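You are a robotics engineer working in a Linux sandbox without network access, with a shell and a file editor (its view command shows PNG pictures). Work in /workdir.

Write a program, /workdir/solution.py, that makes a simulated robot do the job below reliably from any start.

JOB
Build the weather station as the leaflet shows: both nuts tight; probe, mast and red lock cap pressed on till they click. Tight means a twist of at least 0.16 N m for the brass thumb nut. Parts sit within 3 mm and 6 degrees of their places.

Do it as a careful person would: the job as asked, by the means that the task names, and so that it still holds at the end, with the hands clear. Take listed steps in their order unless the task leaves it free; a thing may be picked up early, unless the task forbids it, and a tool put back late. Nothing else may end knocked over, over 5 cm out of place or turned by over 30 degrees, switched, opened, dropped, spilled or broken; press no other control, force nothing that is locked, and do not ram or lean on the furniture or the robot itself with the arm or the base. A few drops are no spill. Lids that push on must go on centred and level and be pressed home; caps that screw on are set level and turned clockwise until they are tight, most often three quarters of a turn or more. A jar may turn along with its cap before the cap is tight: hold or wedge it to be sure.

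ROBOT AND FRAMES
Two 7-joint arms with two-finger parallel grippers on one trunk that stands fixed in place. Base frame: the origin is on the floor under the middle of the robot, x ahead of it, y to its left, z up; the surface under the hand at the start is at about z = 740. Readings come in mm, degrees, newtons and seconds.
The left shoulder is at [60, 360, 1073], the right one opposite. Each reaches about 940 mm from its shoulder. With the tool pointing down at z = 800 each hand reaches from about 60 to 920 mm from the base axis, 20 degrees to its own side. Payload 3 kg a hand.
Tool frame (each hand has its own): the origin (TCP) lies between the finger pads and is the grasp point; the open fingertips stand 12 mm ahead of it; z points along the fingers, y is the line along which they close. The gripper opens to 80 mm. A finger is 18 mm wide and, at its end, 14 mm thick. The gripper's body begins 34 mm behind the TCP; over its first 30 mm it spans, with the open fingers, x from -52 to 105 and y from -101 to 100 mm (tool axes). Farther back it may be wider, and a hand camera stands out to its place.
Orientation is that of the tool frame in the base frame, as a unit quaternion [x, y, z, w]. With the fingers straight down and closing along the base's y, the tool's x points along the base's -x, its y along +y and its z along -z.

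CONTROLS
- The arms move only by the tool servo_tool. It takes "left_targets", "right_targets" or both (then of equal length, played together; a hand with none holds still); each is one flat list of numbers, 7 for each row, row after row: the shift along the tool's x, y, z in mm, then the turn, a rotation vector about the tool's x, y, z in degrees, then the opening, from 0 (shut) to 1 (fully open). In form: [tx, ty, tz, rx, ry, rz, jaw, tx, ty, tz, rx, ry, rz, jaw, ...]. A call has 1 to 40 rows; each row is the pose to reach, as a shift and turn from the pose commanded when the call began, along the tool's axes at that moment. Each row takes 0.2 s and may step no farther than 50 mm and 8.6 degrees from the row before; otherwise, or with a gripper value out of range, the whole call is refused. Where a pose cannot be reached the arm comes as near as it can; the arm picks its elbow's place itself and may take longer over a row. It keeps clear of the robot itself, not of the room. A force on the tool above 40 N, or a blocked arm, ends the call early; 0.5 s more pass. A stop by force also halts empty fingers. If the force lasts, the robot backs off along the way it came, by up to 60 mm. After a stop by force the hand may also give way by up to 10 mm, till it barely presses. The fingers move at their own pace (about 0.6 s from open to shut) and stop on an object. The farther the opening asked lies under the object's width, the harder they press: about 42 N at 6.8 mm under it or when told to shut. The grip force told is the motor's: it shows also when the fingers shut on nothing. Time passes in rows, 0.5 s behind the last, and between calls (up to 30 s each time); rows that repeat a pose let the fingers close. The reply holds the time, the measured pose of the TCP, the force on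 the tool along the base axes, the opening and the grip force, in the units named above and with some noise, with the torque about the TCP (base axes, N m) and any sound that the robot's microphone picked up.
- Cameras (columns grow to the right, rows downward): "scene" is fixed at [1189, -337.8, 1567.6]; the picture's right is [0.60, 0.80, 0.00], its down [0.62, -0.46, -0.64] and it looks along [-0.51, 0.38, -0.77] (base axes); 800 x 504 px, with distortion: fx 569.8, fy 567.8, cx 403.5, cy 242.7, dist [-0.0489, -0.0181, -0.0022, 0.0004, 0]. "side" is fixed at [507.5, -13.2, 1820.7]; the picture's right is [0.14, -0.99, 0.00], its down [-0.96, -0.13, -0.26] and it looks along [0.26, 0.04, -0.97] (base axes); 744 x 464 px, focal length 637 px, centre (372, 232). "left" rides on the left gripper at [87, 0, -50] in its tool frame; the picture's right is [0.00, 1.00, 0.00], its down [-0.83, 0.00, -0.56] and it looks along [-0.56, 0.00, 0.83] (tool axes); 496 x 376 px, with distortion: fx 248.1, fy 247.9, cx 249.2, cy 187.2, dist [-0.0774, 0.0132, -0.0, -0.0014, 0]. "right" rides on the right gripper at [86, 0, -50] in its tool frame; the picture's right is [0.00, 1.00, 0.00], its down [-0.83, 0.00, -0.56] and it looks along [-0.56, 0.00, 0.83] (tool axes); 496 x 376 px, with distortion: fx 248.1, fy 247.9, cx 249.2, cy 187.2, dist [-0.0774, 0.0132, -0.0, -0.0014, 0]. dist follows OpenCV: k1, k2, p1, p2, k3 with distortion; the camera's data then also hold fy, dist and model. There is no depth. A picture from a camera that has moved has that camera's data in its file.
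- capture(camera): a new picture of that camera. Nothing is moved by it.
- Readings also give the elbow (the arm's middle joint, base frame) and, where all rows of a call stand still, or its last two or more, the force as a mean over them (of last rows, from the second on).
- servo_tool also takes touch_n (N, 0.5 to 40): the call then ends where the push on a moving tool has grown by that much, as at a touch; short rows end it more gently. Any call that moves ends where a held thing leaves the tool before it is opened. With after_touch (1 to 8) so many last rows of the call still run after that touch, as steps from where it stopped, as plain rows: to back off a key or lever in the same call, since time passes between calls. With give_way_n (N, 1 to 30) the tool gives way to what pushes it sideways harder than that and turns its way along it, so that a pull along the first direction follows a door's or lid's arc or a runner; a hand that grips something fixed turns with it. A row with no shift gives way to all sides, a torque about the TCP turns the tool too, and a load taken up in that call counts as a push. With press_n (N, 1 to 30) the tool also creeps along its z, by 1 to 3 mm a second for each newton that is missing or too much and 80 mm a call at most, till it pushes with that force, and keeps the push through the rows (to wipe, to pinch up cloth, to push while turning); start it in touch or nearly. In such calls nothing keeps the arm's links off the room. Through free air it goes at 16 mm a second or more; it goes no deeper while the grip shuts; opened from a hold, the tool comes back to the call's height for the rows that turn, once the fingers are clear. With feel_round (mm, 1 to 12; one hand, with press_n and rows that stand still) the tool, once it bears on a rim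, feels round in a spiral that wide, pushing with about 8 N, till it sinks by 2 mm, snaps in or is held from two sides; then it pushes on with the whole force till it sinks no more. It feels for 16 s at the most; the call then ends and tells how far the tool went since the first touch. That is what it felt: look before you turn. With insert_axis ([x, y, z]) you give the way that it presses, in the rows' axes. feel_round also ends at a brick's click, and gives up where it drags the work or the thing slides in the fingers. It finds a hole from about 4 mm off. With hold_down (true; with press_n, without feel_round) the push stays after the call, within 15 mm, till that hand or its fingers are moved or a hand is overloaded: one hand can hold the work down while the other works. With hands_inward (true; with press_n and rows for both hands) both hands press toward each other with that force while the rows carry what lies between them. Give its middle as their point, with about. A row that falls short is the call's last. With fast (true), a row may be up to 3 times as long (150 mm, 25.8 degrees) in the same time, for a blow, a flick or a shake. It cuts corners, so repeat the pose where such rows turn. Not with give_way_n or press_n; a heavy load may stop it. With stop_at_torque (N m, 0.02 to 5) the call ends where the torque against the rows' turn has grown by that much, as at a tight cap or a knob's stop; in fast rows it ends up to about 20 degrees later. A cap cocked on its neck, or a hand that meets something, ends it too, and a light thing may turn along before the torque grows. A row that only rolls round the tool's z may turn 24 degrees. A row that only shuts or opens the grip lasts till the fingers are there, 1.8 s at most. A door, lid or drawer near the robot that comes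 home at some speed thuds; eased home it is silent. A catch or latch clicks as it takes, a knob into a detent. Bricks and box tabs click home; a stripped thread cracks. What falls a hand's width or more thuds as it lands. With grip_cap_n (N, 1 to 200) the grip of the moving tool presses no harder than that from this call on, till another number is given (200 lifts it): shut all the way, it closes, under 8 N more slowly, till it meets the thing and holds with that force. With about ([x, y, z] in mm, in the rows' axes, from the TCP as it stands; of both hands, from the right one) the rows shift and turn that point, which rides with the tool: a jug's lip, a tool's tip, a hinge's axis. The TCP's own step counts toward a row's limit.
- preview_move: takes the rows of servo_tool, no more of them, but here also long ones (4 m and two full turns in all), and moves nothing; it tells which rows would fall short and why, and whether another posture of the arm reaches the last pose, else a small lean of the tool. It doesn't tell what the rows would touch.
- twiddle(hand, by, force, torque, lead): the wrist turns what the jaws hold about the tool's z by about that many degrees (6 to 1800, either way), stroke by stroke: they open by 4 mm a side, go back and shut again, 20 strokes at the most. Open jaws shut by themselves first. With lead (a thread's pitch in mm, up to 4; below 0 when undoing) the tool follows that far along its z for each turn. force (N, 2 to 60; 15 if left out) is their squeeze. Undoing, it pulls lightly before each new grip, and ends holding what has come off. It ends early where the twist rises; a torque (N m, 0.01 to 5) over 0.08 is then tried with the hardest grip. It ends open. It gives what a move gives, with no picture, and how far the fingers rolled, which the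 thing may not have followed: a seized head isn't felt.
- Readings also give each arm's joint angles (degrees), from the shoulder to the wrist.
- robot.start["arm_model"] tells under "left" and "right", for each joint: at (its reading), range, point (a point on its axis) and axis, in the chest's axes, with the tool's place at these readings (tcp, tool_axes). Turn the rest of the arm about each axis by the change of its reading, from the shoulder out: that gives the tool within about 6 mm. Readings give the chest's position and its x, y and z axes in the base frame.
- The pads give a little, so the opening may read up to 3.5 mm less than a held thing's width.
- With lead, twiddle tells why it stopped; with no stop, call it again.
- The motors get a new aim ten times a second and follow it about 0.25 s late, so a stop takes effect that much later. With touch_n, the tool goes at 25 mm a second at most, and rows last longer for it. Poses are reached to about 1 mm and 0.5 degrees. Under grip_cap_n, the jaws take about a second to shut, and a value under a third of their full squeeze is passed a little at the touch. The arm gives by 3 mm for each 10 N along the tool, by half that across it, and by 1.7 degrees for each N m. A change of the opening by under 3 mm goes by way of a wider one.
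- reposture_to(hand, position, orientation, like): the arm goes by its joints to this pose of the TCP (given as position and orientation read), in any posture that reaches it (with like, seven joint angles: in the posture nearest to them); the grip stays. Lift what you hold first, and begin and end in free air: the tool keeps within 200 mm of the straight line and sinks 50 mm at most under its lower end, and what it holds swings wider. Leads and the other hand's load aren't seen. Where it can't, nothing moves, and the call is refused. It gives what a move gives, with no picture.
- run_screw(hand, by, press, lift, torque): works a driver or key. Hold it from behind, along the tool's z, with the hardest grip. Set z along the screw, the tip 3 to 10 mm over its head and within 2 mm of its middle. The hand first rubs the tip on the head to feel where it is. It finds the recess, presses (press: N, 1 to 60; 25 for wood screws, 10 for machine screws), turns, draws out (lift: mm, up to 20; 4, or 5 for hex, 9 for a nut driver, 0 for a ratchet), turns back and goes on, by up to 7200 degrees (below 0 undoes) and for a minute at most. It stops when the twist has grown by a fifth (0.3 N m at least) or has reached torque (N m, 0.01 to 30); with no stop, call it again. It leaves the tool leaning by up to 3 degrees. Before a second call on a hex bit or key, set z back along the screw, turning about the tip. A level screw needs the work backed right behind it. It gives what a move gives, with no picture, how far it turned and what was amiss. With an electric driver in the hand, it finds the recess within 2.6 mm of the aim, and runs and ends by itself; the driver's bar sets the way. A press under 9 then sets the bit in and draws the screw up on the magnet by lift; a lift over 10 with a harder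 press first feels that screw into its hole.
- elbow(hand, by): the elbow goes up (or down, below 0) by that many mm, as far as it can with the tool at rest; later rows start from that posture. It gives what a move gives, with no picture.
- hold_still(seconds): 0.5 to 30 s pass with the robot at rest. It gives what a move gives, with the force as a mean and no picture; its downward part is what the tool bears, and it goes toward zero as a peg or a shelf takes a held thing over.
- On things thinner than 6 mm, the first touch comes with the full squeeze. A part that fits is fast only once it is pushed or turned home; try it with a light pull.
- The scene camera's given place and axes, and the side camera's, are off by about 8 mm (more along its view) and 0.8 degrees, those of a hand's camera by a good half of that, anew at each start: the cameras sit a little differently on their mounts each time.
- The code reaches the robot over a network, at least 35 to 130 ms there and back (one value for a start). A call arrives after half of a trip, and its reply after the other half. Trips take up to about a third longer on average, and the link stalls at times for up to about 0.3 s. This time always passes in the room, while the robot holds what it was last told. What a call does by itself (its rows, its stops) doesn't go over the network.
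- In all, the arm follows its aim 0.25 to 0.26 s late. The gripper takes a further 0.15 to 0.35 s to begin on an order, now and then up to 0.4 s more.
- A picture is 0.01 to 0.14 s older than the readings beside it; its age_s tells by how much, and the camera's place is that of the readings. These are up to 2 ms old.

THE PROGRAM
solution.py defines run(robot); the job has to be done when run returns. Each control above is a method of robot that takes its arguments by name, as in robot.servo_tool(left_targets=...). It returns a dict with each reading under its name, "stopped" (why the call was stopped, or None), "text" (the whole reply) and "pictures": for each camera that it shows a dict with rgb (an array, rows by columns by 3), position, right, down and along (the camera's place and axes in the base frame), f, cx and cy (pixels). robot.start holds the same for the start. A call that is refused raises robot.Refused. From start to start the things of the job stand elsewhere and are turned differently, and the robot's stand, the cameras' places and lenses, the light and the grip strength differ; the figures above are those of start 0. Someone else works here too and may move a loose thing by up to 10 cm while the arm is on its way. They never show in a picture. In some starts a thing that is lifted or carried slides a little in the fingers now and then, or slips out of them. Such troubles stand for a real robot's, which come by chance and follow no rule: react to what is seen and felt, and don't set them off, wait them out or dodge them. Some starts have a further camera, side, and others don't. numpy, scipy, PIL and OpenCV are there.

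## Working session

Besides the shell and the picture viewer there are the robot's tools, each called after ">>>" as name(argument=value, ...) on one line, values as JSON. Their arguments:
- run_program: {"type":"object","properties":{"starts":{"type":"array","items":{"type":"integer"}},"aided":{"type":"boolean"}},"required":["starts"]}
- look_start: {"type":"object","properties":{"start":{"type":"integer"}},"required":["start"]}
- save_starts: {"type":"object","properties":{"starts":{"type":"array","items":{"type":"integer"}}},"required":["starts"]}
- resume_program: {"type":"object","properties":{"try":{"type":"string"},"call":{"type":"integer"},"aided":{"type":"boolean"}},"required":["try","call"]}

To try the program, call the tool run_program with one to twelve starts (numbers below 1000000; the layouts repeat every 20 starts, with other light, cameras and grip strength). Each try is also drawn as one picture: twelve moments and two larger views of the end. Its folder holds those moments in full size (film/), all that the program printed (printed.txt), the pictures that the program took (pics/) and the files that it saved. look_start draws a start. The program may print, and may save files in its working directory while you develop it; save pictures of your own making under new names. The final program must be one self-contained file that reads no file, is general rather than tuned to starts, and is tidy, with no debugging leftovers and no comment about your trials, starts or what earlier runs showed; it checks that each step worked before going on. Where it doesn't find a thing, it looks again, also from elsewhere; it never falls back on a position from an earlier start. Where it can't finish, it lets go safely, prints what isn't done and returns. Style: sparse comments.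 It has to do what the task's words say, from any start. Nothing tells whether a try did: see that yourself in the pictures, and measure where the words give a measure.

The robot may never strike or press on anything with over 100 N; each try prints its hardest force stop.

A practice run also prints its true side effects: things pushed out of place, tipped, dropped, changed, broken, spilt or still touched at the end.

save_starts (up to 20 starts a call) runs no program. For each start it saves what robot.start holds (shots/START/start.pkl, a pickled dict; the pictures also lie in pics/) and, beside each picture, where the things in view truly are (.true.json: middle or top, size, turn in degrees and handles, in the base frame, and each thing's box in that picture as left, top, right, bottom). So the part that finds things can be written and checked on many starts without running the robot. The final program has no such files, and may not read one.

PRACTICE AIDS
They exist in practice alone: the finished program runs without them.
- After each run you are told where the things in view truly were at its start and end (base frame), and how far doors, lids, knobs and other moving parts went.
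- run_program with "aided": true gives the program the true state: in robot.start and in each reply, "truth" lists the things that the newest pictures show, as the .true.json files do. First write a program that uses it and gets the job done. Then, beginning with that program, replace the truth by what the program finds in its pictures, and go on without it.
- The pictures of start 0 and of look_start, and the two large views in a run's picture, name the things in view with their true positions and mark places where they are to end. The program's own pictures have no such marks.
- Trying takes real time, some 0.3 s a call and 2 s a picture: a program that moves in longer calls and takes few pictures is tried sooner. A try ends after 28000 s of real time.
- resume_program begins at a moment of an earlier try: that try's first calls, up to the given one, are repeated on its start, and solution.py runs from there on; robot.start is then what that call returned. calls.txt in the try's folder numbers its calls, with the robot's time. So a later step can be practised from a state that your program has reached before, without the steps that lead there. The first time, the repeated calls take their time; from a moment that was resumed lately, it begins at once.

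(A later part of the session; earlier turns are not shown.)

>>> run_program(starts=[61,62,63,64,65,66,67,68,69,70,71,72])

```text
start 61: the program ran to its end; ended at 975 s after 523 calls; force stops 0; side effects: none; picture: runs/030_start61/film.png
truly, at the start (base frame, mm): station foot middle [785.0, 40.0, 818.0], turned -90.0 degrees; louvre plate middle [665.0, 215.0, 757.0], turned -90.0 degrees; louvre plate middle [755.0, 215.0, 757.0], turned -90.0 degrees; louvre plate middle [845.0, 215.0, 757.0], turned -90.0 degrees; louvre plate middle [665.0, 380.0, 757.0], turned -90.0 degrees; louvre plate middle [755.0, 380.0, 757.0], turned -90.0 degrees; shield roof middle [845.0, 380.0, 755.0], turned -90.0 degrees; rotor bearing middle [760.0, -85.0, 758.0], turned -90.0 degrees; rotor hub middle [755.0, -160.0, 755.0], turned -90.0 degrees; wind cup middle [673.0, -289.0, 773.0], turned -90.0 degrees; wind cup middle [758.0, -289.0, 773.0], turned -90.0 degrees; wind cup middle [843.0, -289.0, 773.0], turned -90.0 degrees; humidity probe middle [840.0, -85.0, 779.0], turned -90.0 degrees; brass thumb nut middle [665.0, 75.0, 755.0], turned -90.0 degrees; brass thumb nut middle [665.0, 5.0, 755.0], turned -90.0 degrees; rotor mast middle [840.0, -150.0, 791.0], turned -90.0 degrees
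truly, at the end (base frame, mm): station foot middle [753.0, 43.0, 818.0], turned -92.0 degrees; louvre plate middle [753.0, 44.0, 821.0], turned -92.0 degrees; louvre plate middle [753.0, 44.0, 787.0], turned -92.0 degrees; louvre plate middle [754.0, 43.0, 804.0], turned -92.0 degrees; louvre plate middle [753.0, 44.0, 855.0], turned -92.0 degrees; louvre plate middle [753.0, 44.0, 838.0], turned -92.0 degrees; shield roof middle [753.0, 44.0, 870.0], turned -92.0 degrees; rotor bearing middle [753.0, 44.0, 920.0], turned -104.0 degrees; rotor hub middle [753.0, 44.0, 930.0], turned -89.0 degrees; wind cup middle [757.0, -3.0, 942.0], turned -89.0 degrees; wind cup middle [711.0, 65.0, 942.0], turned 151.0 degrees; wind cup middle [792.0, 71.0, 942.0], turned 31.0 degrees; humidity probe middle [753.0, 43.0, 793.0], turned -76.0 degrees; brass thumb nut middle [755.0, 85.0, 882.0], turned -157.0 degrees; brass thumb nut middle [752.0, 1.0, 882.0], turned -150.0 degrees; rotor mast middle [753.0, 44.0, 905.0], turned -76.0 degrees
The weather station is built.

start 62: the program ran to its end; ended at 1389 s after 526 calls; force stops 0; side effects: none; picture: runs/030_start62/film.png
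truly, at the start (base frame, mm): station foot middle [785.0, 40.0, 818.0], turned -90.0 degrees; louvre plate middle [665.0, 215.0, 757.0], turned -90.0 degrees; louvre plate middle [755.0, 215.0, 757.0], turned -90.0 degrees; louvre plate middle [845.0, 215.0, 757.0], turned -90.0 degrees; louvre plate middle [665.0, 380.0, 757.0], turned -90.0 degrees; louvre plate middle [755.0, 380.0, 757.0], turned -90.0 degrees; shield roof middle [845.0, 380.0, 755.0], turned -90.0 degrees; rotor bearing middle [760.0, -85.0, 758.0], turned -90.0 degrees; rotor hub middle [755.0, -160.0, 755.0], turned -90.0 degrees; wind cup middle [673.0, -289.0, 773.0], turned -90.0 degrees; wind cup middle [758.0, -289.0, 773.0], turned -90.0 degrees; wind cup middle [843.0, -289.0, 773.0], turned -90.0 degrees; humidity probe middle [840.0, -85.0, 779.0], turned -90.0 degrees; brass thumb nut middle [665.0, 75.0, 755.0], turned -90.0 degrees; brass thumb nut middle [665.0, 5.0, 755.0], turned -90.0 degrees; rotor mast middle [840.0, -150.0, 791.0], turned -90.0 degrees
truly, at the end (base frame, mm): station foot middle [723.0, 15.0, 818.0], turned -93.0 degrees; louvre plate middle [665.0, 215.0, 757.0], turned -90.0 degrees; louvre plate middle [755.0, 215.0, 757.0], turned -90.0 degrees; louvre plate middle [845.0, 215.0, 757.0], turned -90.0 degrees; louvre plate middle [665.0, 380.0, 757.0], turned -90.0 degrees; louvre plate middle [755.0, 380.0, 757.0], turned -90.0 degrees; shield roof middle [845.0, 380.0, 755.0], turned -90.0 degrees; rotor bearing middle [760.0, -85.0, 758.0], turned -90.0 degrees; rotor hub middle [755.0, -160.0, 755.0], turned -90.0 degrees; wind cup middle [673.0, -289.0, 773.0], turned -90.0 degrees; wind cup middle [758.0, -289.0, 773.0], turned -90.0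 degrees; wind cup middle [843.0, -289.0, 773.0], turned -90.0 degrees; humidity probe middle [721.0, -8.0, 771.0], turned 47.0 degrees; brass thumb nut middle [665.0, 75.0, 755.0], turned -90.0 degrees; brass thumb nut middle [664.0, 5.0, 755.0], turned -90.0 degrees; rotor mast middle [840.0, -150.0, 791.0], turned -90.0 degrees
Trying again: the probe slipped out of the fingers
Trying again: the probe is not between the fingers
Stopped: the probe could not be fitted
Not done: 1 x roof, 5 x plate, 1 x hub, 3 x cup, 1 x cap, 1 x bearing, 1 x probe, 1 x mast, 2 x nut

start 63: the program ran to its end; ended at 979 s after 500 calls; force stops 0; side effects: none; picture: runs/030_start63/film.png
truly, at the start (base frame, mm): station foot middle [784.0, 49.0, 818.0], turned -91.0 degrees; louvre plate middle [666.0, 225.0, 757.0], turned -91.0 degrees; louvre plate middle [756.0, 224.0, 757.0], turned -91.0 degrees; louvre plate middle [846.0, 223.0, 757.0], turned -91.0 degrees; louvre plate middle [668.0, 390.0, 757.0], turned -91.0 degrees; louvre plate middle [758.0, 389.0, 757.0], turned -91.0 degrees; shield roof middle [848.0, 388.0, 755.0], turned -91.0 degrees; rotor bearing middle [757.0, -76.0, 758.0], turned -91.0 degrees; rotor hub middle [751.0, -151.0, 755.0], turned -91.0 degrees; wind cup middle [668.0, -279.0, 773.0], turned -91.0 degrees; wind cup middle [753.0, -280.0, 773.0], turned -91.0 degrees; wind cup middle [838.0, -281.0, 773.0], turned -91.0 degrees; humidity probe middle [837.0, -77.0, 779.0], turned -91.0 degrees; brass thumb nut middle [664.0, 85.0, 755.0], turned -91.0 degrees; brass thumb nut middle [663.0, 15.0, 755.0], turned -91.0 degrees; rotor mast middle [836.0, -142.0, 791.0], turned -91.0 degrees
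truly, at the end (base frame, mm): station foot middle [755.0, 53.0, 818.0], turned -88.0 degrees; louvre plate middle [755.0, 52.0, 821.0], turned -88.0 degrees; louvre plate middle [755.0, 53.0, 787.0], turned -88.0 degrees; louvre plate middle [755.0, 52.0, 804.0], turned -88.0 degrees; louvre plate middle [755.0, 52.0, 855.0], turned -88.0 degrees; louvre plate middle [755.0, 53.0, 838.0], turned -88.0 degrees; shield roof middle [755.0, 53.0, 870.0], turned -88.0 degrees; rotor bearing middle [755.0, 53.0, 920.0], turned -118.0 degrees; rotor hub middle [755.0, 53.0, 930.0], turned -89.0 degrees; wind cup middle [760.0, 5.0, 942.0], turned -89.0 degrees; wind cup middle [712.0, 73.0, 942.0], turned 151.0 degrees; wind cup middle [794.0, 80.0, 942.0], turned 31.0 degrees; humidity probe middle [755.0, 53.0, 793.0], turned -162.0 degrees; brass thumb nut middle [753.0, 95.0, 882.0], turned -128.0 degrees; brass thumb nut middle [757.0, 11.0, 882.0], turned -170.0 degrees; rotor mast middle [755.0, 53.0, 905.0], turned -73.0 degrees
Trying again: the nut slipped out of the fingers
The weather station is built.

start 64: the program ran to its end; ended at 887 s after 476 calls; force stops 0; side effects: none; picture: runs/030_start64/film.png
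truly, at the start (base frame, mm): station foot middle [785.0, 40.0, 818.0], turned -90.0 degrees; louvre plate middle [665.0, 215.0, 757.0], turned -90.0 degrees; louvre plate middle [755.0, 215.0, 757.0], turned -90.0 degrees; louvre plate middle [845.0, 215.0, 757.0], turned -90.0 degrees; louvre plate middle [665.0, 380.0, 757.0], turned -90.0 degrees; louvre plate middle [755.0, 380.0, 757.0], turned -90.0 degrees; shield roof middle [845.0, 380.0, 755.0], turned -90.0 degrees; rotor bearing middle [760.0, -85.0, 758.0], turned -90.0 degrees; rotor hub middle [755.0, -160.0, 755.0], turned -90.0 degrees; wind cup middle [673.0, -289.0, 773.0], turned -90.0 degrees; wind cup middle [758.0, -289.0, 773.0], turned -90.0 degrees; wind cup middle [843.0, -289.0, 773.0], turned -90.0 degrees; humidity probe middle [840.0, -85.0, 779.0], turned -90.0 degrees; brass thumb nut middle [665.0, 75.0, 755.0], turned -90.0 degrees; brass thumb nut middle [665.0, 5.0, 755.0], turned -90.0 degrees; rotor mast middle [840.0, -150.0, 791.0], turned -90.0 degrees
truly, at the end (base frame, mm): station foot middle [752.0, 43.0, 818.0], turned -89.0 degrees; louvre plate middle [752.0, 43.0, 804.0], turned -89.0 degrees; louvre plate middle [752.0, 43.0, 787.0], turned -89.0 degrees; louvre plate middle [753.0, 42.0, 821.0], turned -89.0 degrees; louvre plate middle [752.0, 43.0, 855.0], turned -89.0 degrees; louvre plate middle [752.0, 43.0, 838.0], turned -89.0 degrees; shield roof middle [752.0, 42.0, 870.0], turned -88.0 degrees; rotor bearing middle [753.0, 43.0, 920.0], turned -103.0 degrees; rotor hub middle [752.0, 43.0, 930.0], turned -88.0 degrees; wind cup middle [757.0, -5.0, 942.0], turned -88.0 degrees; wind cup middle [709.0, 62.0, 942.0], turned 152.0 degrees; wind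 cup middle [791.0, 70.0, 942.0], turned 32.0 degrees; humidity probe middle [752.0, 43.0, 793.0], turned -73.0 degrees; brass thumb nut middle [752.0, 85.0, 882.0], turned -112.0 degrees; brass thumb nut middle [753.0, 1.0, 882.0], turned -113.0 degrees; rotor mast middle [752.0, 42.0, 905.0], turned -74.0 degrees
The weather station is built.

start 65: the program ran to its end; ended at 940 s after 473 calls; force stops 0; side effects: none; picture: runs/030_start65/film.png
truly, at the start (base frame, mm): station foot middle [790.0, 30.0, 818.0], turned -90.0 degrees; louvre plate middle [669.0, 205.0, 757.0], turned -90.0 degrees; louvre plate middle [759.0, 205.0, 757.0], turned -90.0 degrees; louvre plate middle [849.0, 206.0, 757.0], turned -90.0 degrees; louvre plate middle [668.0, 370.0, 757.0], turned -90.0 degrees; louvre plate middle [758.0, 370.0, 757.0], turned -90.0 degrees; shield roof middle [848.0, 371.0, 755.0], turned -90.0 degrees; rotor bearing middle [766.0, -95.0, 758.0], turned -90.0 degrees; rotor hub middle [761.0, -170.0, 755.0], turned -90.0 degrees; wind cup middle [680.0, -300.0, 773.0], turned -90.0 degrees; wind cup middle [765.0, -299.0, 773.0], turned -90.0 degrees; wind cup middle [850.0, -299.0, 773.0], turned -90.0 degrees; humidity probe middle [846.0, -94.0, 779.0], turned -90.0 degrees; brass thumb nut middle [670.0, 65.0, 755.0], turned -90.0 degrees; brass thumb nut middle [670.0, -5.0, 755.0], turned -90.0 degrees; rotor mast middle [846.0, -159.0, 791.0], turned -90.0 degrees
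truly, at the end (base frame, mm): station foot middle [754.0, 37.0, 818.0], turned -92.0 degrees; louvre plate middle [754.0, 38.0, 804.0], turned -92.0 degrees; louvre plate middle [753.0, 36.0, 787.0], turned -91.0 degrees; louvre plate middle [754.0, 37.0, 821.0], turned -92.0 degrees; louvre plate middle [754.0, 37.0, 855.0], turned -92.0 degrees; louvre plate middle [754.0, 38.0, 838.0], turned -92.0 degrees; shield roof middle [754.0, 37.0, 870.0], turned -92.0 degrees; rotor bearing middle [754.0, 37.0, 920.0], turned -106.0 degrees; rotor hub middle [754.0, 37.0, 930.0], turned -92.0 degrees; wind cup middle [756.0, -10.0, 942.0], turned -92.0 degrees; wind cup middle [712.0, 60.0, 942.0], turned 148.0 degrees; wind cup middle [794.0, 62.0, 942.0], turned 28.0 degrees; humidity probe middle [754.0, 37.0, 793.0], turned -76.0 degrees; brass thumb nut middle [755.0, 79.0, 882.0], turned -143.0 degrees; brass thumb nut middle [753.0, -5.0, 882.0], turned -85.0 degrees; rotor mast middle [754.0, 37.0, 905.0], turned -77.0 degrees
Trying again: the cup slipped out of the fingers
The weather station is built.

start 66: the program ran to its end; ended at 874 s after 477 calls; force stops 0; side effects: none; picture: runs/030_start66/film.png
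truly, at the start (base frame, mm): station foot middle [787.0, 52.0, 818.0], turned -91.0 degrees; louvre plate middle [669.0, 228.0, 757.0], turned -91.0 degrees; louvre plate middle [759.0, 227.0, 757.0], turned -91.0 degrees; louvre plate middle [849.0, 226.0, 757.0], turned -91.0 degrees; louvre plate middle [671.0, 393.0, 757.0], turned -91.0 degrees; louvre plate middle [761.0, 392.0, 757.0], turned -91.0 degrees; shield roof middle [851.0, 391.0, 755.0], turned -91.0 degrees; rotor bearing middle [761.0, -73.0, 758.0], turned -91.0 degrees; rotor hub middle [755.0, -148.0, 755.0], turned -91.0 degrees; wind cup middle [671.0, -276.0, 773.0], turned -91.0 degrees; wind cup middle [756.0, -277.0, 773.0], turned -91.0 degrees; wind cup middle [841.0, -278.0, 773.0], turned -91.0 degrees; humidity probe middle [841.0, -74.0, 779.0], turned -91.0 degrees; brass thumb nut middle [667.0, 88.0, 755.0], turned -91.0 degrees; brass thumb nut middle [667.0, 18.0, 755.0], turned -91.0 degrees; rotor mast middle [840.0, -139.0, 791.0], turned -91.0 degrees
truly, at the end (base frame, mm): station foot middle [752.0, 52.0, 818.0], turned -93.0 degrees; louvre plate middle [752.0, 51.0, 804.0], turned -93.0 degrees; louvre plate middle [753.0, 51.0, 787.0], turned -93.0 degrees; louvre plate middle [753.0, 51.0, 821.0], turned -93.0 degrees; louvre plate middle [752.0, 51.0, 855.0], turned -93.0 degrees; louvre plate middle [753.0, 51.0, 838.0], turned -93.0 degrees; shield roof middle [753.0, 52.0, 870.0], turned -93.0 degrees; rotor bearing middle [752.0, 52.0, 920.0], turned -107.0 degrees; rotor hub middle [752.0, 52.0, 930.0], turned -90.0 degrees; wind cup middle [755.0, 5.0, 942.0], turned -90.0 degrees; wind cup middle [710.0, 73.0, 942.0], turned 150.0 degrees; wind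 cup middle [792.0, 78.0, 942.0], turned 30.0 degrees; humidity probe middle [752.0, 52.0, 793.0], turned -77.0 degrees; brass thumb nut middle [754.0, 94.0, 882.0], turned -118.0 degrees; brass thumb nut middle [750.0, 10.0, 882.0], turned -118.0 degrees; rotor mast middle [753.0, 52.0, 905.0], turned -78.0 degrees
Trying again: the camera could not be calibrated
The weather station is built.

start 67: the program ran to its end; ended at 793 s after 426 calls; force stops 0; side effects: none; picture: runs/030_start67/film.png
truly, at the start (base frame, mm): station foot middle [785.0, 40.0, 818.0], turned -90.0 degrees; louvre plate middle [665.0, 215.0, 757.0], turned -90.0 degrees; louvre plate middle [755.0, 215.0, 757.0], turned -90.0 degrees; louvre plate middle [845.0, 215.0, 757.0], turned -90.0 degrees; louvre plate middle [665.0, 380.0, 757.0], turned -90.0 degrees; louvre plate middle [755.0, 380.0, 757.0], turned -90.0 degrees; shield roof middle [845.0, 380.0, 755.0], turned -90.0 degrees; rotor bearing middle [760.0, -85.0, 758.0], turned -90.0 degrees; rotor hub middle [755.0, -160.0, 755.0], turned -90.0 degrees; wind cup middle [673.0, -289.0, 773.0], turned -90.0 degrees; wind cup middle [758.0, -289.0, 773.0], turned -90.0 degrees; wind cup middle [843.0, -289.0, 773.0], turned -90.0 degrees; humidity probe middle [840.0, -85.0, 779.0], turned -90.0 degrees; brass thumb nut middle [665.0, 75.0, 755.0], turned -90.0 degrees; brass thumb nut middle [665.0, 5.0, 755.0], turned -90.0 degrees; rotor mast middle [840.0, -150.0, 791.0], turned -90.0 degrees
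truly, at the end (base frame, mm): station foot middle [753.0, 41.0, 818.0], turned -91.0 degrees; louvre plate middle [753.0, 40.0, 821.0], turned -91.0 degrees; louvre plate middle [754.0, 41.0, 787.0], turned -91.0 degrees; louvre plate middle [754.0, 41.0, 804.0], turned -91.0 degrees; louvre plate middle [753.0, 40.0, 855.0], turned -91.0 degrees; louvre plate middle [753.0, 40.0, 838.0], turned -91.0 degrees; shield roof middle [754.0, 41.0, 870.0], turned -91.0 degrees; rotor bearing middle [754.0, 41.0, 920.0], turned -106.0 degrees; rotor hub middle [754.0, 42.0, 930.0], turned -91.0 degrees; wind cup middle [756.0, -6.0, 942.0], turned -91.0 degrees; wind cup middle [711.0, 63.0, 942.0], turned 149.0 degrees; wind cup middle [793.0, 67.0, 942.0], turned 29.0 degrees; humidity probe middle [753.0, 41.0, 793.0], turned -76.0 degrees; brass thumb nut middle [754.0, 83.0, 882.0], turned -159.0 degrees; brass thumb nut middle [752.0, -1.0, 882.0], turned -130.0 degrees; rotor mast middle [754.0, 41.0, 905.0], turned -76.0 degrees
The weather station is built.

start 68: the program ran to its end; ended at 1100 s after 559 calls; force stops 0; side effects: none; picture: runs/030_start68/film.png
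truly, at the start (base frame, mm): station foot middle [788.0, 54.0, 818.0], turned -90.0 degrees; louvre plate middle [669.0, 230.0, 757.0], turned -90.0 degrees; louvre plate middle [759.0, 229.0, 757.0], turned -90.0 degrees; louvre plate middle [849.0, 228.0, 757.0], turned -90.0 degrees; louvre plate middle [670.0, 395.0, 757.0], turned -90.0 degrees; louvre plate middle [760.0, 394.0, 757.0], turned -90.0 degrees; shield roof middle [850.0, 393.0, 755.0], turned -90.0 degrees; rotor bearing middle [762.0, -71.0, 758.0], turned -90.0 degrees; rotor hub middle [756.0, -146.0, 755.0], turned -90.0 degrees; wind cup middle [673.0, -275.0, 773.0], turned -90.0 degrees; wind cup middle [758.0, -276.0, 773.0], turned -90.0 degrees; wind cup middle [843.0, -276.0, 773.0], turned -90.0 degrees; humidity probe middle [842.0, -72.0, 779.0], turned -90.0 degrees; brass thumb nut middle [668.0, 90.0, 755.0], turned -90.0 degrees; brass thumb nut middle [667.0, 20.0, 755.0], turned -90.0 degrees; rotor mast middle [841.0, -137.0, 791.0], turned -90.0 degrees
truly, at the end (base frame, mm): station foot middle [757.0, 57.0, 818.0], turned -89.0 degrees; louvre plate middle [756.0, 58.0, 804.0], turned -89.0 degrees; louvre plate middle [757.0, 58.0, 787.0], turned -89.0 degrees; louvre plate middle [757.0, 58.0, 821.0], turned -89.0 degrees; louvre plate middle [757.0, 58.0, 855.0], turned -90.0 degrees; louvre plate middle [757.0, 58.0, 838.0], turned -89.0 degrees; shield roof middle [757.0, 57.0, 870.0], turned -90.0 degrees; rotor bearing middle [757.0, 57.0, 920.0], turned -88.0 degrees; rotor hub middle [757.0, 57.0, 930.0], turned -89.0 degrees; wind cup middle [796.0, 84.0, 942.0], turned 31.0 degrees; wind cup middle [714.0, 77.0, 942.0], turned 151.0 degrees; wind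 cup middle [761.0, 10.0, 942.0], turned -89.0 degrees; humidity probe middle [757.0, 57.0, 793.0], turned -75.0 degrees; brass thumb nut middle [756.0, 99.0, 882.0], turned -146.0 degrees; brass thumb nut middle [757.0, 15.0, 882.0], turned -160.0 degrees; rotor mast middle [757.0, 57.0, 905.0], turned -76.0 degrees
Trying again: the cup does not go on
Trying again: the cup does not go on
The weather station is built.

start 69: the program ran to its end; ended at 852 s after 463 calls; force stops 0; side effects: none; picture: runs/030_start69/film.png
truly, at the start (base frame, mm): station foot middle [785.0, 40.0, 818.0], turned -90.0 degrees; louvre plate middle [665.0, 215.0, 757.0], turned -90.0 degrees; louvre plate middle [755.0, 215.0, 757.0], turned -90.0 degrees; louvre plate middle [845.0, 215.0, 757.0], turned -90.0 degrees; louvre plate middle [665.0, 380.0, 757.0], turned -90.0 degrees; louvre plate middle [755.0, 380.0, 757.0], turned -90.0 degrees; shield roof middle [845.0, 380.0, 755.0], turned -90.0 degrees; rotor bearing middle [760.0, -85.0, 758.0], turned -90.0 degrees; rotor hub middle [755.0, -160.0, 755.0], turned -90.0 degrees; wind cup middle [673.0, -289.0, 773.0], turned -90.0 degrees; wind cup middle [758.0, -289.0, 773.0], turned -90.0 degrees; wind cup middle [843.0, -289.0, 773.0], turned -90.0 degrees; humidity probe middle [840.0, -85.0, 779.0], turned -90.0 degrees; brass thumb nut middle [665.0, 75.0, 755.0], turned -90.0 degrees; brass thumb nut middle [665.0, 5.0, 755.0], turned -90.0 degrees; rotor mast middle [840.0, -150.0, 791.0], turned -90.0 degrees
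truly, at the end (base frame, mm): station foot middle [752.0, 44.0, 818.0], turned -92.0 degrees; louvre plate middle [752.0, 44.0, 804.0], turned -92.0 degrees; louvre plate middle [751.0, 44.0, 787.0], turned -92.0 degrees; louvre plate middle [753.0, 44.0, 821.0], turned -92.0 degrees; louvre plate middle [753.0, 44.0, 855.0], turned -92.0 degrees; louvre plate middle [752.0, 43.0, 838.0], turned -91.0 degrees; shield roof middle [752.0, 43.0, 870.0], turned -92.0 degrees; rotor bearing middle [752.0, 44.0, 920.0], turned -106.0 degrees; rotor hub middle [752.0, 44.0, 930.0], turned -91.0 degrees; wind cup middle [754.0, -4.0, 942.0], turned -91.0 degrees; wind cup middle [710.0, 66.0, 942.0], turned 149.0 degrees; wind cup middle [793.0, 69.0, 942.0], turned 29.0 degrees; humidity probe middle [752.0, 44.0, 793.0], turned -76.0 degrees; brass thumb nut middle [753.0, 86.0, 882.0], turned -158.0 degrees; brass thumb nut middle [751.0, 2.0, 882.0], turned -117.0 degrees; rotor mast middle [752.0, 43.0, 905.0], turned -77.0 degrees
The weather station is built.

start 70: the program ran to its end; ended at 819 s after 468 calls; force stops 0; side effects: none; picture: runs/030_start70/film.png
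truly, at the start (base frame, mm): station foot middle [784.0, 62.0, 818.0], turned -90.0 degrees; louvre plate middle [665.0, 237.0, 757.0], turned -90.0 degrees; louvre plate middle [755.0, 237.0, 757.0], turned -90.0 degrees; louvre plate middle [845.0, 237.0, 757.0], turned -90.0 degrees; louvre plate middle [665.0, 402.0, 757.0], turned -90.0 degrees; louvre plate middle [755.0, 402.0, 757.0], turned -90.0 degrees; shield roof middle [845.0, 402.0, 755.0], turned -90.0 degrees; rotor bearing middle [759.0, -63.0, 758.0], turned -90.0 degrees; rotor hub middle [754.0, -138.0, 755.0], turned -90.0 degrees; wind cup middle [672.0, -267.0, 773.0], turned -90.0 degrees; wind cup middle [757.0, -267.0, 773.0], turned -90.0 degrees; wind cup middle [842.0, -268.0, 773.0], turned -90.0 degrees; humidity probe middle [839.0, -63.0, 779.0], turned -90.0 degrees; brass thumb nut middle [664.0, 97.0, 755.0], turned -90.0 degrees; brass thumb nut middle [664.0, 27.0, 755.0], turned -90.0 degrees; rotor mast middle [839.0, -128.0, 791.0], turned -90.0 degrees
truly, at the end (base frame, mm): station foot middle [752.0, 63.0, 818.0], turned -91.0 degrees; louvre plate middle [752.0, 63.0, 821.0], turned -91.0 degrees; louvre plate middle [752.0, 63.0, 787.0], turned -91.0 degrees; louvre plate middle [752.0, 63.0, 804.0], turned -91.0 degrees; louvre plate middle [752.0, 63.0, 855.0], turned -91.0 degrees; louvre plate middle [752.0, 64.0, 838.0], turned -91.0 degrees; shield roof middle [752.0, 64.0, 870.0], turned -91.0 degrees; rotor bearing middle [752.0, 64.0, 920.0], turned -92.0 degrees; rotor hub middle [752.0, 64.0, 930.0], turned -93.0 degrees; wind cup middle [793.0, 89.0, 942.0], turned 27.0 degrees; wind cup middle [710.0, 87.0, 942.0], turned 147.0 degrees; wind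 cup middle [753.0, 17.0, 942.0], turned -93.0 degrees; humidity probe middle [752.0, 63.0, 793.0], turned -76.0 degrees; brass thumb nut middle [753.0, 105.0, 882.0], turned -155.0 degrees; brass thumb nut middle [752.0, 21.0, 882.0], turned -173.0 degrees; rotor mast middle [752.0, 64.0, 905.0], turned -76.0 degrees
The weather station is built.

start 71: the program ran to its end; ended at 857 s after 475 calls; force stops 0; side effects: none; picture: runs/030_start71/film.png
truly, at the start (base frame, mm): station foot middle [784.0, 30.0, 818.0], turned -91.0 degrees; louvre plate middle [666.0, 206.0, 757.0], turned -91.0 degrees; louvre plate middle [756.0, 205.0, 757.0], turned -91.0 degrees; louvre plate middle [846.0, 204.0, 757.0], turned -91.0 degrees; louvre plate middle [667.0, 371.0, 757.0], turned -91.0 degrees; louvre plate middle [757.0, 370.0, 757.0], turned -91.0 degrees; shield roof middle [847.0, 369.0, 755.0], turned -91.0 degrees; rotor bearing middle [757.0, -95.0, 758.0], turned -91.0 degrees; rotor hub middle [751.0, -170.0, 755.0], turned -91.0 degrees; wind cup middle [668.0, -298.0, 773.0], turned -91.0 degrees; wind cup middle [753.0, -299.0, 773.0], turned -91.0 degrees; wind cup middle [838.0, -300.0, 773.0], turned -91.0 degrees; humidity probe middle [837.0, -96.0, 779.0], turned -91.0 degrees; brass thumb nut middle [664.0, 66.0, 755.0], turned -91.0 degrees; brass thumb nut middle [663.0, -4.0, 755.0], turned -91.0 degrees; rotor mast middle [836.0, -161.0, 791.0], turned -91.0 degrees
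truly, at the end (base frame, mm): station foot middle [752.0, 33.0, 818.0], turned -95.0 degrees; louvre plate middle [752.0, 33.0, 821.0], turned -95.0 degrees; louvre plate middle [752.0, 33.0, 787.0], turned -95.0 degrees; louvre plate middle [752.0, 33.0, 804.0], turned -95.0 degrees; louvre plate middle [752.0, 33.0, 855.0], turned -95.0 degrees; louvre plate middle [752.0, 33.0, 838.0], turned -95.0 degrees; shield roof middle [752.0, 34.0, 870.0], turned -95.0 degrees; rotor bearing middle [752.0, 34.0, 920.0], turned -110.0 degrees; rotor hub middle [752.0, 34.0, 930.0], turned -91.0 degrees; wind cup middle [754.0, -14.0, 942.0], turned -91.0 degrees; wind cup middle [709.0, 55.0, 942.0], turned 149.0 degrees; wind cup middle [792.0, 59.0, 942.0], turned 29.0 degrees; humidity probe middle [752.0, 33.0, 793.0], turned -80.0 degrees; brass thumb nut middle [755.0, 75.0, 882.0], turned -160.0 degrees; brass thumb nut middle [748.0, -9.0, 882.0], turned -88.0 degrees; rotor mast middle [752.0, 34.0, 905.0], turned -80.0 degrees
The weather station is built.

start 72: the program ran to its end; ended at 1060 s after 535 calls; force stops 0; side effects: none; picture: runs/030_start72/film.png
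truly, at the start (base frame, mm): station foot middle [781.0, 53.0, 818.0], turned -91.0 degrees; louvre plate middle [665.0, 230.0, 757.0], turned -91.0 degrees; louvre plate middle [754.0, 228.0, 757.0], turned -91.0 degrees; louvre plate middle [844.0, 227.0, 757.0], turned -91.0 degrees; louvre plate middle [668.0, 395.0, 757.0], turned -91.0 degrees; louvre plate middle [758.0, 393.0, 757.0], turned -91.0 degrees; shield roof middle [848.0, 392.0, 755.0], turned -91.0 degrees; rotor bearing middle [754.0, -72.0, 758.0], turned -91.0 degrees; rotor hub middle [747.0, -147.0, 755.0], turned -91.0 degrees; wind cup middle [663.0, -275.0, 773.0], turned -91.0 degrees; wind cup middle [748.0, -276.0, 773.0], turned -91.0 degrees; wind cup middle [833.0, -278.0, 773.0], turned -91.0 degrees; humidity probe middle [834.0, -73.0, 779.0], turned -91.0 degrees; brass thumb nut middle [662.0, 90.0, 755.0], turned -91.0 degrees; brass thumb nut middle [661.0, 20.0, 755.0], turned -91.0 degrees; rotor mast middle [833.0, -138.0, 791.0], turned -91.0 degrees
truly, at the end (base frame, mm): station foot middle [750.0, 53.0, 818.0], turned -90.0 degrees; louvre plate middle [749.0, 53.0, 821.0], turned -90.0 degrees; louvre plate middle [750.0, 52.0, 787.0], turned -90.0 degrees; louvre plate middle [749.0, 53.0, 804.0], turned -90.0 degrees; louvre plate middle [750.0, 53.0, 855.0], turned -90.0 degrees; louvre plate middle [750.0, 53.0, 838.0], turned -90.0 degrees; shield roof middle [750.0, 53.0, 870.0], turned -90.0 degrees; rotor bearing middle [750.0, 53.0, 920.0], turned -102.0 degrees; rotor hub middle [750.0, 53.0, 930.0], turned -91.0 degrees; wind cup middle [790.0, 78.0, 942.0], turned 29.0 degrees; wind cup middle [708.0, 75.0, 942.0], turned 149.0 degrees; wind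 cup middle [752.0, 5.0, 942.0], turned -91.0 degrees; humidity probe middle [750.0, 53.0, 793.0], turned -75.0 degrees; brass thumb nut middle [749.0, 95.0, 882.0], turned -173.0 degrees; brass thumb nut middle [750.0, 11.0, 882.0], turned -174.0 degrees; rotor mast middle [750.0, 53.0, 905.0], turned -76.0 degrees
Trying again: the plate slipped out of the fingers
Trying again: the cup slipped out of the fingers
The weather station is built.
```

```bash
cd /workdir && cp -r src src_030 && grep -v "^  *[0-9.]* [lr] \|^  pic\|^gather\|^track [a-z]* 1 " runs/030_start62/log.txt | cut -c1-200 | sed -n '1,120p'
```

```text
calibrated left [-1.75 -4.48  4.05  0.09 -0.35 -0.22 -0.23 -0.04  0.43] 748.07
  refined [('plate', (0.66)), ('plate', (0.63)), ('foot', (0.55)), ('nut', (0.55)), ('nut', (0.5)), ('roof', (0.71)), ('plate', (0.59)), ('plate', (0.72))]
calibrated right [-2.73  1.78  2.79 -0.01 -0.13  0.02 -0.01  0.53  0.45] 748.07
  refined [('foot', (0.57)), ('hub', (0.6)), ('cap', (0.72)), ('bearing', (0.38)), ('probe', (0.45)), ('mast', (0.42)), ('nut', (0.46)), ('nut', (0.4)), ('cup', (0.35)), ('cup', (0.38)), ('cup', (0.35
board [ -0.21 -35.21   0.  ] 0.03 0.77
survey [('plate', ([664.8, 215.1, 748.1]), (90.0)), ('cap', ([ 665. , -110.1,  748.1]), (-90.0)), ('roof', ([844.9, 380. , 748.1]), (89.9)), ('plate', ([754.7, 215. , 748.1]), (90.0)), ('plate', ([844
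carry [-30.   0.   0.] left [-42.  -0. 117.] 0

=== plan probe [840.86 -84.93 762.07] 0
direct right lean 36 lift 0.00 yaw 75 90 release 0 cost 33.56
hold [20.05  0.   34.3 ] planned [19.69  0.   34.1 ]
TROUBLE the probe slipped out of the fingers
    starts 68 [(0.22, [763.0, 16.0, 772.0]), (0.21, [716.0, 30.0, 756.0]), (0.21, [716.0, 61.0, 756.0]), (0.18, [717.0, 71.0, 756.0]), (0.18, [764.0, 19.0, 772.0])]
    try 0.00 0.30 0.30 [763.  16. 772.] 90 16.00 5.90
    try 0.05 0.37 0.37 [764.  15. 770.] 91 13.80 6.10
    try 0.00 0.13 0.15 [733.  24. 776.] 90 20.00 3.20
    try 0.05 0.28 0.28 [739.  23. 766.] 46 -2.80 False
    try 0.00 0.07 0.07 [644.   4. 756.] 90 0.00 False
    try 0.05 0.07 0.08 [644.   6. 757.] 90 1.50 False
    try 0.00 0.09 0.06 [680.  -4. 756.] 90 -0.00 False
    try 0.05 0.11 0.06 [680.  -4. 756.] 96 -2.50 False
    try 0.00 0.08 0.06 [679.   7. 756.] 90 -0.00 False
    try 0.05 0.12 0.08 [679.   6. 757.] 83 -0.60 False
    try 0.00 0.09 0.06 [646.  10. 770.] 90 14.00 1.30
    try 0.05 0.08 0.07 [650.  14. 759.] 104 -1.60 False
    try 0.00 0.10 0.05 [649.  -5. 762.] 90 6.00 False
    try 0.05 0.08 0.07 [649.  -5. 765.] 91 9.50 False
    try 0.00 0.02 0.04 [678.  89. 762.] 90 6.00 False
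    try 0.05 0 0 [690.  95. 775.] 44 5.10 False
    try 0.00 0.06 0.04 [645.  70. 756.] 90 0.00 False
    try 0.05 0.04 0.03 [651.  79. 765.] 129 -4.20 False
search probe [756.05  43.6  760.07] 0.34 [763.81  15.28 769.67] gone []
threaded 0.00 [756.2   43.64 776.09] 3.85
    starts 0 []
    try 0.00 0.40 0.39 [764.  15. 770.] 91 13.80 11.60
    try 0.05 0.40 0.39 [764.  15. 770.] 91 13.80 10.10
close probe 0.37 [763.77  15.28 769.67] [-0.96  0.29 -0.01]

=== plan probe [779.1   10.71 769.82] 91
    starts 64 [(0.22, [764.0, 15.0, 769.0]), (0.21, [717.0, 62.0, 756.0]), (0.2, [715.0, 45.0, 756.0]), (0.19, [715.0, 12.0, 756.0]), (0.19, [717.0, 75.0, 756.0])]
    try 0.00 0.38 0.37 [764.  15. 770.] 91 13.80 7.20
    try 0.05 0.38 0.37 [764.  15. 769.] 91 13.40 6.20
    try 0.00 0.10 0.12 [733.  20. 772.] 90 16.00 2.60
    try 0.05 0.27 0.26 [739.  24. 766.] 50 -1.70 False
    try 0.00 0.07 0.06 [679.  -4. 756.] 90 0.00 False
    try 0.05 0.10 0.06 [680.   4. 755.] 89 -0.40 False
    try 0.00 0.09 0.05 [679.   6. 756.] 90 -0.00 False
    try 0.05 0.06 0.05 [678.   7. 767.] 106 4.80 False
    try 0.00 0.05 0.05 [645.   4. 770.] 90 14.00 1.10
    try 0.05 0 0 [651.  -8. 782.] 90 25.80 False
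    try 0.00 0.04 0.05 [679.  89. 756.] 90 -0.00 False
    try 0.05 0.05 0.06 [678.  89. 761.] 98 2.10 False
    try 0.00 0.06 0.05 [655.  24. 756.] 90 0.00 False
    try 0.05 0.05 0.05 [654.  24. 754.] 93 -2.50 False
    try 0.00 0.06 0.04 [648.   6. 756.] 90 0.00 False
    try 0.05 0.05 0.03 [659.   3. 759.] 85 1.70 False
    try 0.00 0.07 0.03 [657.  63. 756.] 90 -0.00 False
    try 0.05 0.11 0.06 [658.  64. 756.] 79 -3.00 False
search probe [756.49  43.87 760.07] 0.34 [763.6   15.12 769.67] gone []
threaded 0.00 [756.56  44.1  775.08] 3.67
    starts 0 []
    try 0.00 0.42 0.40 [764.  15. 770.] 91 13.80 12.00
    try 0.05 0.41 0.40 [764.  15. 770.] 91 13.70 10.30
close probe 0.39 [763.63  15.24 769.67] [-0.96  0.29 -0.01]
    starts 52 [(0.26, [716.0, 18.0, 756.0]), (0.24, [716.0, -2.0, 756.0]), (0.24, [716.0, -4.0, 756.0]), (0.21, [718.0, 17.0, 756.0]), (0.21, [718.0, 18.0, 756.0])]
    try 0.00 0.40 0.38 [764.  15. 770.] 91 13.80 8.00
    try 0.05 0.41 0.39 [764.  15. 770.] 91 13.80 7.00
    try 0.00 0.08 0.08 [683.   0. 756.] 90 -0.00 False
    try 0.05 0.11 0.07 [681.  -2. 753.] 95 -4.60 False
    try 0.00 0.07 0.08 [649.  10. 756.] 90 -0.00 False
    try 0.05 0.08 0.08 [649.  10. 756.] 90 0.60 False
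    try 0.00 0.05 0.06 [653.  21. 756.] 90 -0.00 False
    try 0.05 0 0 [660.  18. 755.] 92 -1.40 False
    try 0.00 0.07 0.07 [662.  90. 756.] 90 0.00 False
    try 0.05 0 0 [660.  90. 751.] 90 -4.30 False
    try 0.00 0.06 0.06 [669.  64. 770.] 90 14.00 1.30
    try 0.05 0.08 0.05 [670.  62. 773.] 97 14.80 -0.10
search probe [763.77  15.28 748.07] 0.35 [763.66  15.21 769.67] gone []
    starts 0 []
    try 0.00 0.41 0.39 [764.  15. 770.] 91 13.80 12.00
    try 0.05 0.42 0.40 [764.  15. 770.] 91 13.90 10.60
close probe 0.38 [763.55  15.14 769.67] [-0.96  0.29 -0.01]
    starts 28 [(0.2, [719.0, 48.0, 756.0]), (0.19, [895.0, -61.0, 773.0]), (0.19, [898.0, -63.0, 770.0]), (0.18, [907.0, -79.0, 763.0]), (0.17, [907.0, -90.0, 763.0])]
    try 0.00 0.51 0.51 [763.  15. 770.] 91 13.80 5.40
    try 0.05 0.46 0.46 [762.  13. 764.] 63 1.70 False
search probe [839.83  39.94 748.07] 0.41 [763.49  14.98 769.67] gone []
    starts 0 []
    try 0.00 0.44 0.43 [764.  15. 770.] 91 13.80 10.60
    try 0.05 0.46 0.44 [764.  15. 770.] 91 14.00 9.70
close probe 0.40 [763.57  15.17 769.67] [-0.96  0.29 -0.01]
    starts 48 [(0.16, [580.0, 193.0, 747.0]), (0.14, [581.0, 178.0, 747.0]), (0.14, [581.0, 164.0, 747.0]), (0.13, [580.0, 178.0, 747.0]), (0.13, [576.0, 115.0, 767.0])]
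    try 0.00 0.43 0.42 [764.  15. 770.] 91 13.80 8.30
    try 0.05 0.44 0.43 [764.  15. 770.] 90 13.90 7.40
    try 0.00 0.11 0.11 [ 543. -100.  747.] 90 0.00 False
    try 0.05 0 0 [543. -93. 740.] 93 -8.00 False
    try 0.00 0.09 0.09 [ 538. -107.  754.] 90 7.00 False
    try 0.05 0.12 0.12 [535. -92. 771.] 61 16.90 False
search probe [659.83  39.83 748.07] 0.38 [763.77  15.26 769.67] gone []
    starts 0 []
    try 0.00 0.43 0.42 [764.  15. 770.] 91 13.80 12.50
    try 0.05 0.44 0.42 [764.  15. 770.] 91 13.70 11.00
close probe 0.40 [763.84  15.21 769.67] [-0.96  0.29 -0.01]
    starts 40 [(0.18, [833.0, -288.0, 762.0]), (0.15, [833.0, -290.0, 763.0]), (0.15, [908.0, -37.0, 770.0]), (0.15, [944.0, -356.0, 754.0]), (0.15, [833.0, -285.0, 763.0])]
    try 0.00 0.22 0.21 [764.  15. 770.] 91 13.80 2.70
    try 0.05 0.25 0.27 [763.  11. 771.] 90 14.80 2.60
search probe [ 839.95 -180.06  748.07] 0.18 [764.04  15.47 769.67] gone []
    starts 0 []
    try 0.00 0.36 0.34 [764.  15. 770.] 91 13.80 8.90
    try 0.05 0.33 0.32 [764.  15. 766.] 79 7.90 False
close probe 0.33 [763.51  15.23 769.67] [-0.96  0.29 -0.01]
    starts 56 [(0.23, [664.0, -289.0, 756.0]), (0.2, [675.0, -317.0, 756.0]), (0.2, [764.0, -311.0, 759.0]), (0.19, [664.0, -291.0, 756.0]), (0.17, [664.0, -303.0, 756.0])]
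    try 0.00 0.28 0.28 [763.  13. 770.] 91 13.80 2.00
    try 0.05 0.22 0.23 [761.   6. 774.] 93 17.10 False
    try 0.00 0.21 0.14 [ 747. -276.  756.] 90 0.00 False
    try 0.05 0 0 [ 753. -278.  755.] 89 -1.40 False
search probe [ 659.95 -180.17  748.07] 0.20 [762.94  13.21 769.67] gone []
    starts 0 []
    try 0.00 0.43 0.41 [764.  15. 770.] 91 13.80 9.70
    try 0.05 0.40 0.40 [764.  15. 767.] 80 8.30 False
close probe 0.39 [763.71  15.23 769.67] [-0.96  0.29 -0.01]
```

View /workdir/runs/030_start62/film.png

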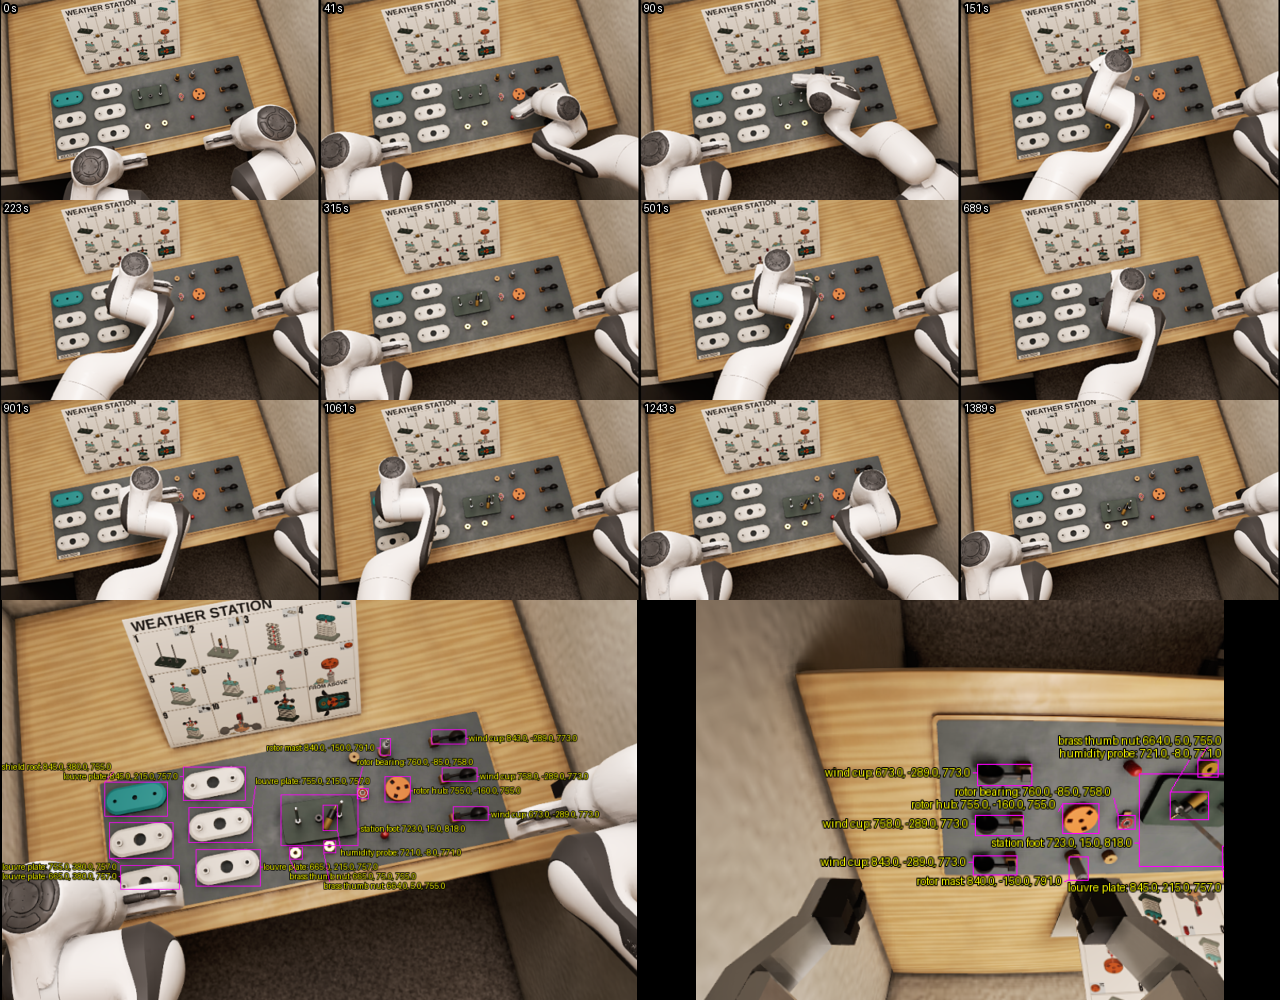

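```bash
cd /workdir && grep -n "^=== plan\|^carry\|^aside\|^direct\|^handover\|^TROUBLE\|^close" runs/030_start62/log.txt | cut -c1-160 | awk '!/close/ || NR%4==0'; n=$(grep -n "^carry" runs/030_start62/log.txt | sed -n 2p | cut -d: -f1); sed -n "$((n-3)),$((n+34))p" runs/030_start62/log.txt | sed 's/ head pan.*//' | cut -c1-220; sed -n '/^FOOT\|def foot\|probe/p' src/b_kit.py | head -20
```

```text
61:carry [-30.   0.   0.] left [-42.  -0. 117.] 0
76:=== plan probe [840.86 -84.93 762.07] 0
77:direct right lean 36 lift 0.00 yaw 75 90 release 0 cost 33.56
89:TROUBLE the probe slipped out of the fingers
135:=== plan probe [779.1   10.71 769.82] 91
214:close probe 0.38 [763.55  15.14 769.67] [-0.96  0.29 -0.01]
318:close probe 0.39 [763.71  15.23 769.67] [-0.96  0.29 -0.01]
382:=== plan probe [778.89  10.55 769.82] 91
383:carry [ 69.28 -40.     0.  ] left [-42.    -1.46 116.85] 12
579:=== plan probe [848.08 -26.79 771.73] 90
580:carry [-110.    0.    0.] left [-42.    -2.16 116.66] 18
776:=== plan probe [741.46 -24.93 768.73] 90
777:carry [ 17.32 -10.     0.  ] left [-42.  -0. 117.] 0
985:=== plan probe [760.61 -32.48 768.73] 90
986:direct left lean 42 lift 4.46 yaw -180 90 release 0 cost 47.87
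987:aside right 15.21 [ 655.13 -190.26  755.73]
994:TROUBLE the probe is not between the fingers
1205:=== plan probe [752.93 -26.86 769.92] 91
1206:carry [-17.32  10.     0.  ] left [-42.  -0. 117.] 0
search probe [659.57 479.83 748.07] 0.00 None gone []

=== plan probe [778.89  10.55 769.82] 91
carry [ 69.28 -40.     0.  ] left [-42.    -1.46 116.85] 12
  446.7 l 14  [742.4 85.3 916.8] e[-0.3 -0.5 -1.9] r0.3 F[0.0 0.0 0.7] Mz0.03 op26.2 el263 q22,37,0,91,-8,41,28
  pic 68 left drift 0.33
track foot 1 [(0.62), (0.62)] [0.45 0.03 0.  ] -0.06
  449.7 l 3 touch=8 [754.7 86.9 864.3] e[-0.1 0.9 -1.3] r0.3 F[0.1 0.0 0.1] Mz-0.02 op26.2 el256 q22,44,0,88,-8,38,27
  451.3 l 3  [754.6 86.2 864.3] e[-0.2 0.2 -1.3] r0.3 F[-0.6 -2.5 0.7] Mz-0.02 op6.1 el256 q22,44,0,88,-8,37,27
  453.4 l 6  [755.8 85.6 876.3] e[1.0 -0.4 0.7] r0.9 F[-0.5 -0.8 -11.0] Mz-0.03 op6.2 el257 q22,43,-0,87,-8,39,28
  457.9 l 16 touch=8 [824.9 46.7 876.1] e[0.8 0.7 0.5] r0.2 F[-0.2 -0.2 -12.0] Mz0.00 op6.2 el235 q23,62,0,53,-7,54,26
  459.7 l 6  [824.6 47.3 865.9] e[0.5 1.3 0.3] r0.2 F[-0.3 1.5 -10.8] Mz0.00 op6.2 el238 q23,62,0,54,-6,53,26
  462.0 l 3  [824.3 47.7 866.0] e[0.2 1.7 0.4] r0.2 F[-0.2 -0.5 0.9] Mz0.01 op26.3 el238 q23,62,0,54,-6,53,26
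  463.8 l 6  [813.0 47.3 919.4] e[0.4 1.3 -0.0] r0.2 F[0.3 0.1 0.3] Mz0.02 op26.3 el239 q23,55,1,60,-6,55,26
  pic 69 left drift 0.36
track foot 1 [(0.62), (0.62)] [1.53 1.11 0.  ] -0.53
  465.8 l 6  [777.0 26.3 906.1] e[0.1 0.9 -0.6] r0.2 F[-0.9 -0.1 -0.4] Mz0.01 op79.9 el236 q22,57,6,55,-6,66,7
  pic 70 left drift 0.48
track foot 1 [(0.55), (0.55)] [0.21 0.1  0.  ] -0.03
track bearing 1 [(0.3), (0.34)] [ 0.25 -0.05  0.  ] 0.00
    starts 52 [(0.29, [831.0, -22.0, 772.0]), (0.25, [657.0, 23.0, 756.0]), (0.21, [812.0, -14.0, 786.0]), (0.2, [828.0, -22.0, 769.0]), (0.2, [919.0, 139.0, 750.0])]
    try 0.00 0.47 0.46 [833. -22. 772.] 90 16.00 4.30
    try 0.05 0.43 0.42 [824. -17. 782.] 85 24.90 3.50
    try 0.00 0.22 0.23 [833. -20. 772.] 90 16.00 2.20
    try 0.05 0 0 [846. -29. 757.] 93 0.20 False
    try 0.00 0.18 0.14 [651.  11. 762.] 90 6.00 False
    try 0.05 0 0 [641.   4. 772.] 90 15.90 -0.10
    try 0.00 0.02 0.03 [669.  10. 756.] 90 -0.00 False
    try 0.05 0.16 0.15 [668.  15. 772.] 35 -0.40 False
search probe [827.23   6.4  760.07] 0.36 [832.59 -22.2  771.73] gone []
threaded 0.00 [827.34   6.95 776.28] 0.22
  471.7 l 16  [591.7 340.9 1023.5] e[1.7 0.9 3.5] r0.3 F[0.2 0.4 -0.3] Mz0.04 op79.9 el356 q4,0,-2,126,-0,54,2
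  475.6 r 16  [788.2 -37.0 907.2] e[-0.3 1.3 -1.7] r0.2 F[-0.3 -0.8 0.0] Mz-0.05 op80.0 el-215 q31,59,-14,52,13,68,-0
  pic 71 right drift 0.34
    starts 0 []
    try 0.00 0.40 0.39 [833. -22. 772.] 90 16.00 5.60
    try 0.05 0.46 0.44 [835. -23. 769.] 90 13.60 5.40
close probe 0.34 [832.71 -22.32 771.73] [-0.96  0.28  0.  ]
    'probe': Shape([Solid(lathe((7.5, 19.6), (7.5, 39.7), (4.9, 44)), 'brass'),
    'probe': Shape([Solid(lathe((11, -14), (11, 0)), 'wood')]),
HOLDER_HEIGHT = {'probe': 14, 'mast': 12, 'bearing': 6, 'cup': 18}
CLICKING = ('probe', 'mast', 'cap')
COUNT = {'roof': 1, 'plate': 5, 'foot': 1, 'hub': 1, 'cup': 3, 'cap': 1, 'bearing': 1, 'probe': 1, 'mast': 1, 'nut': 2}
```

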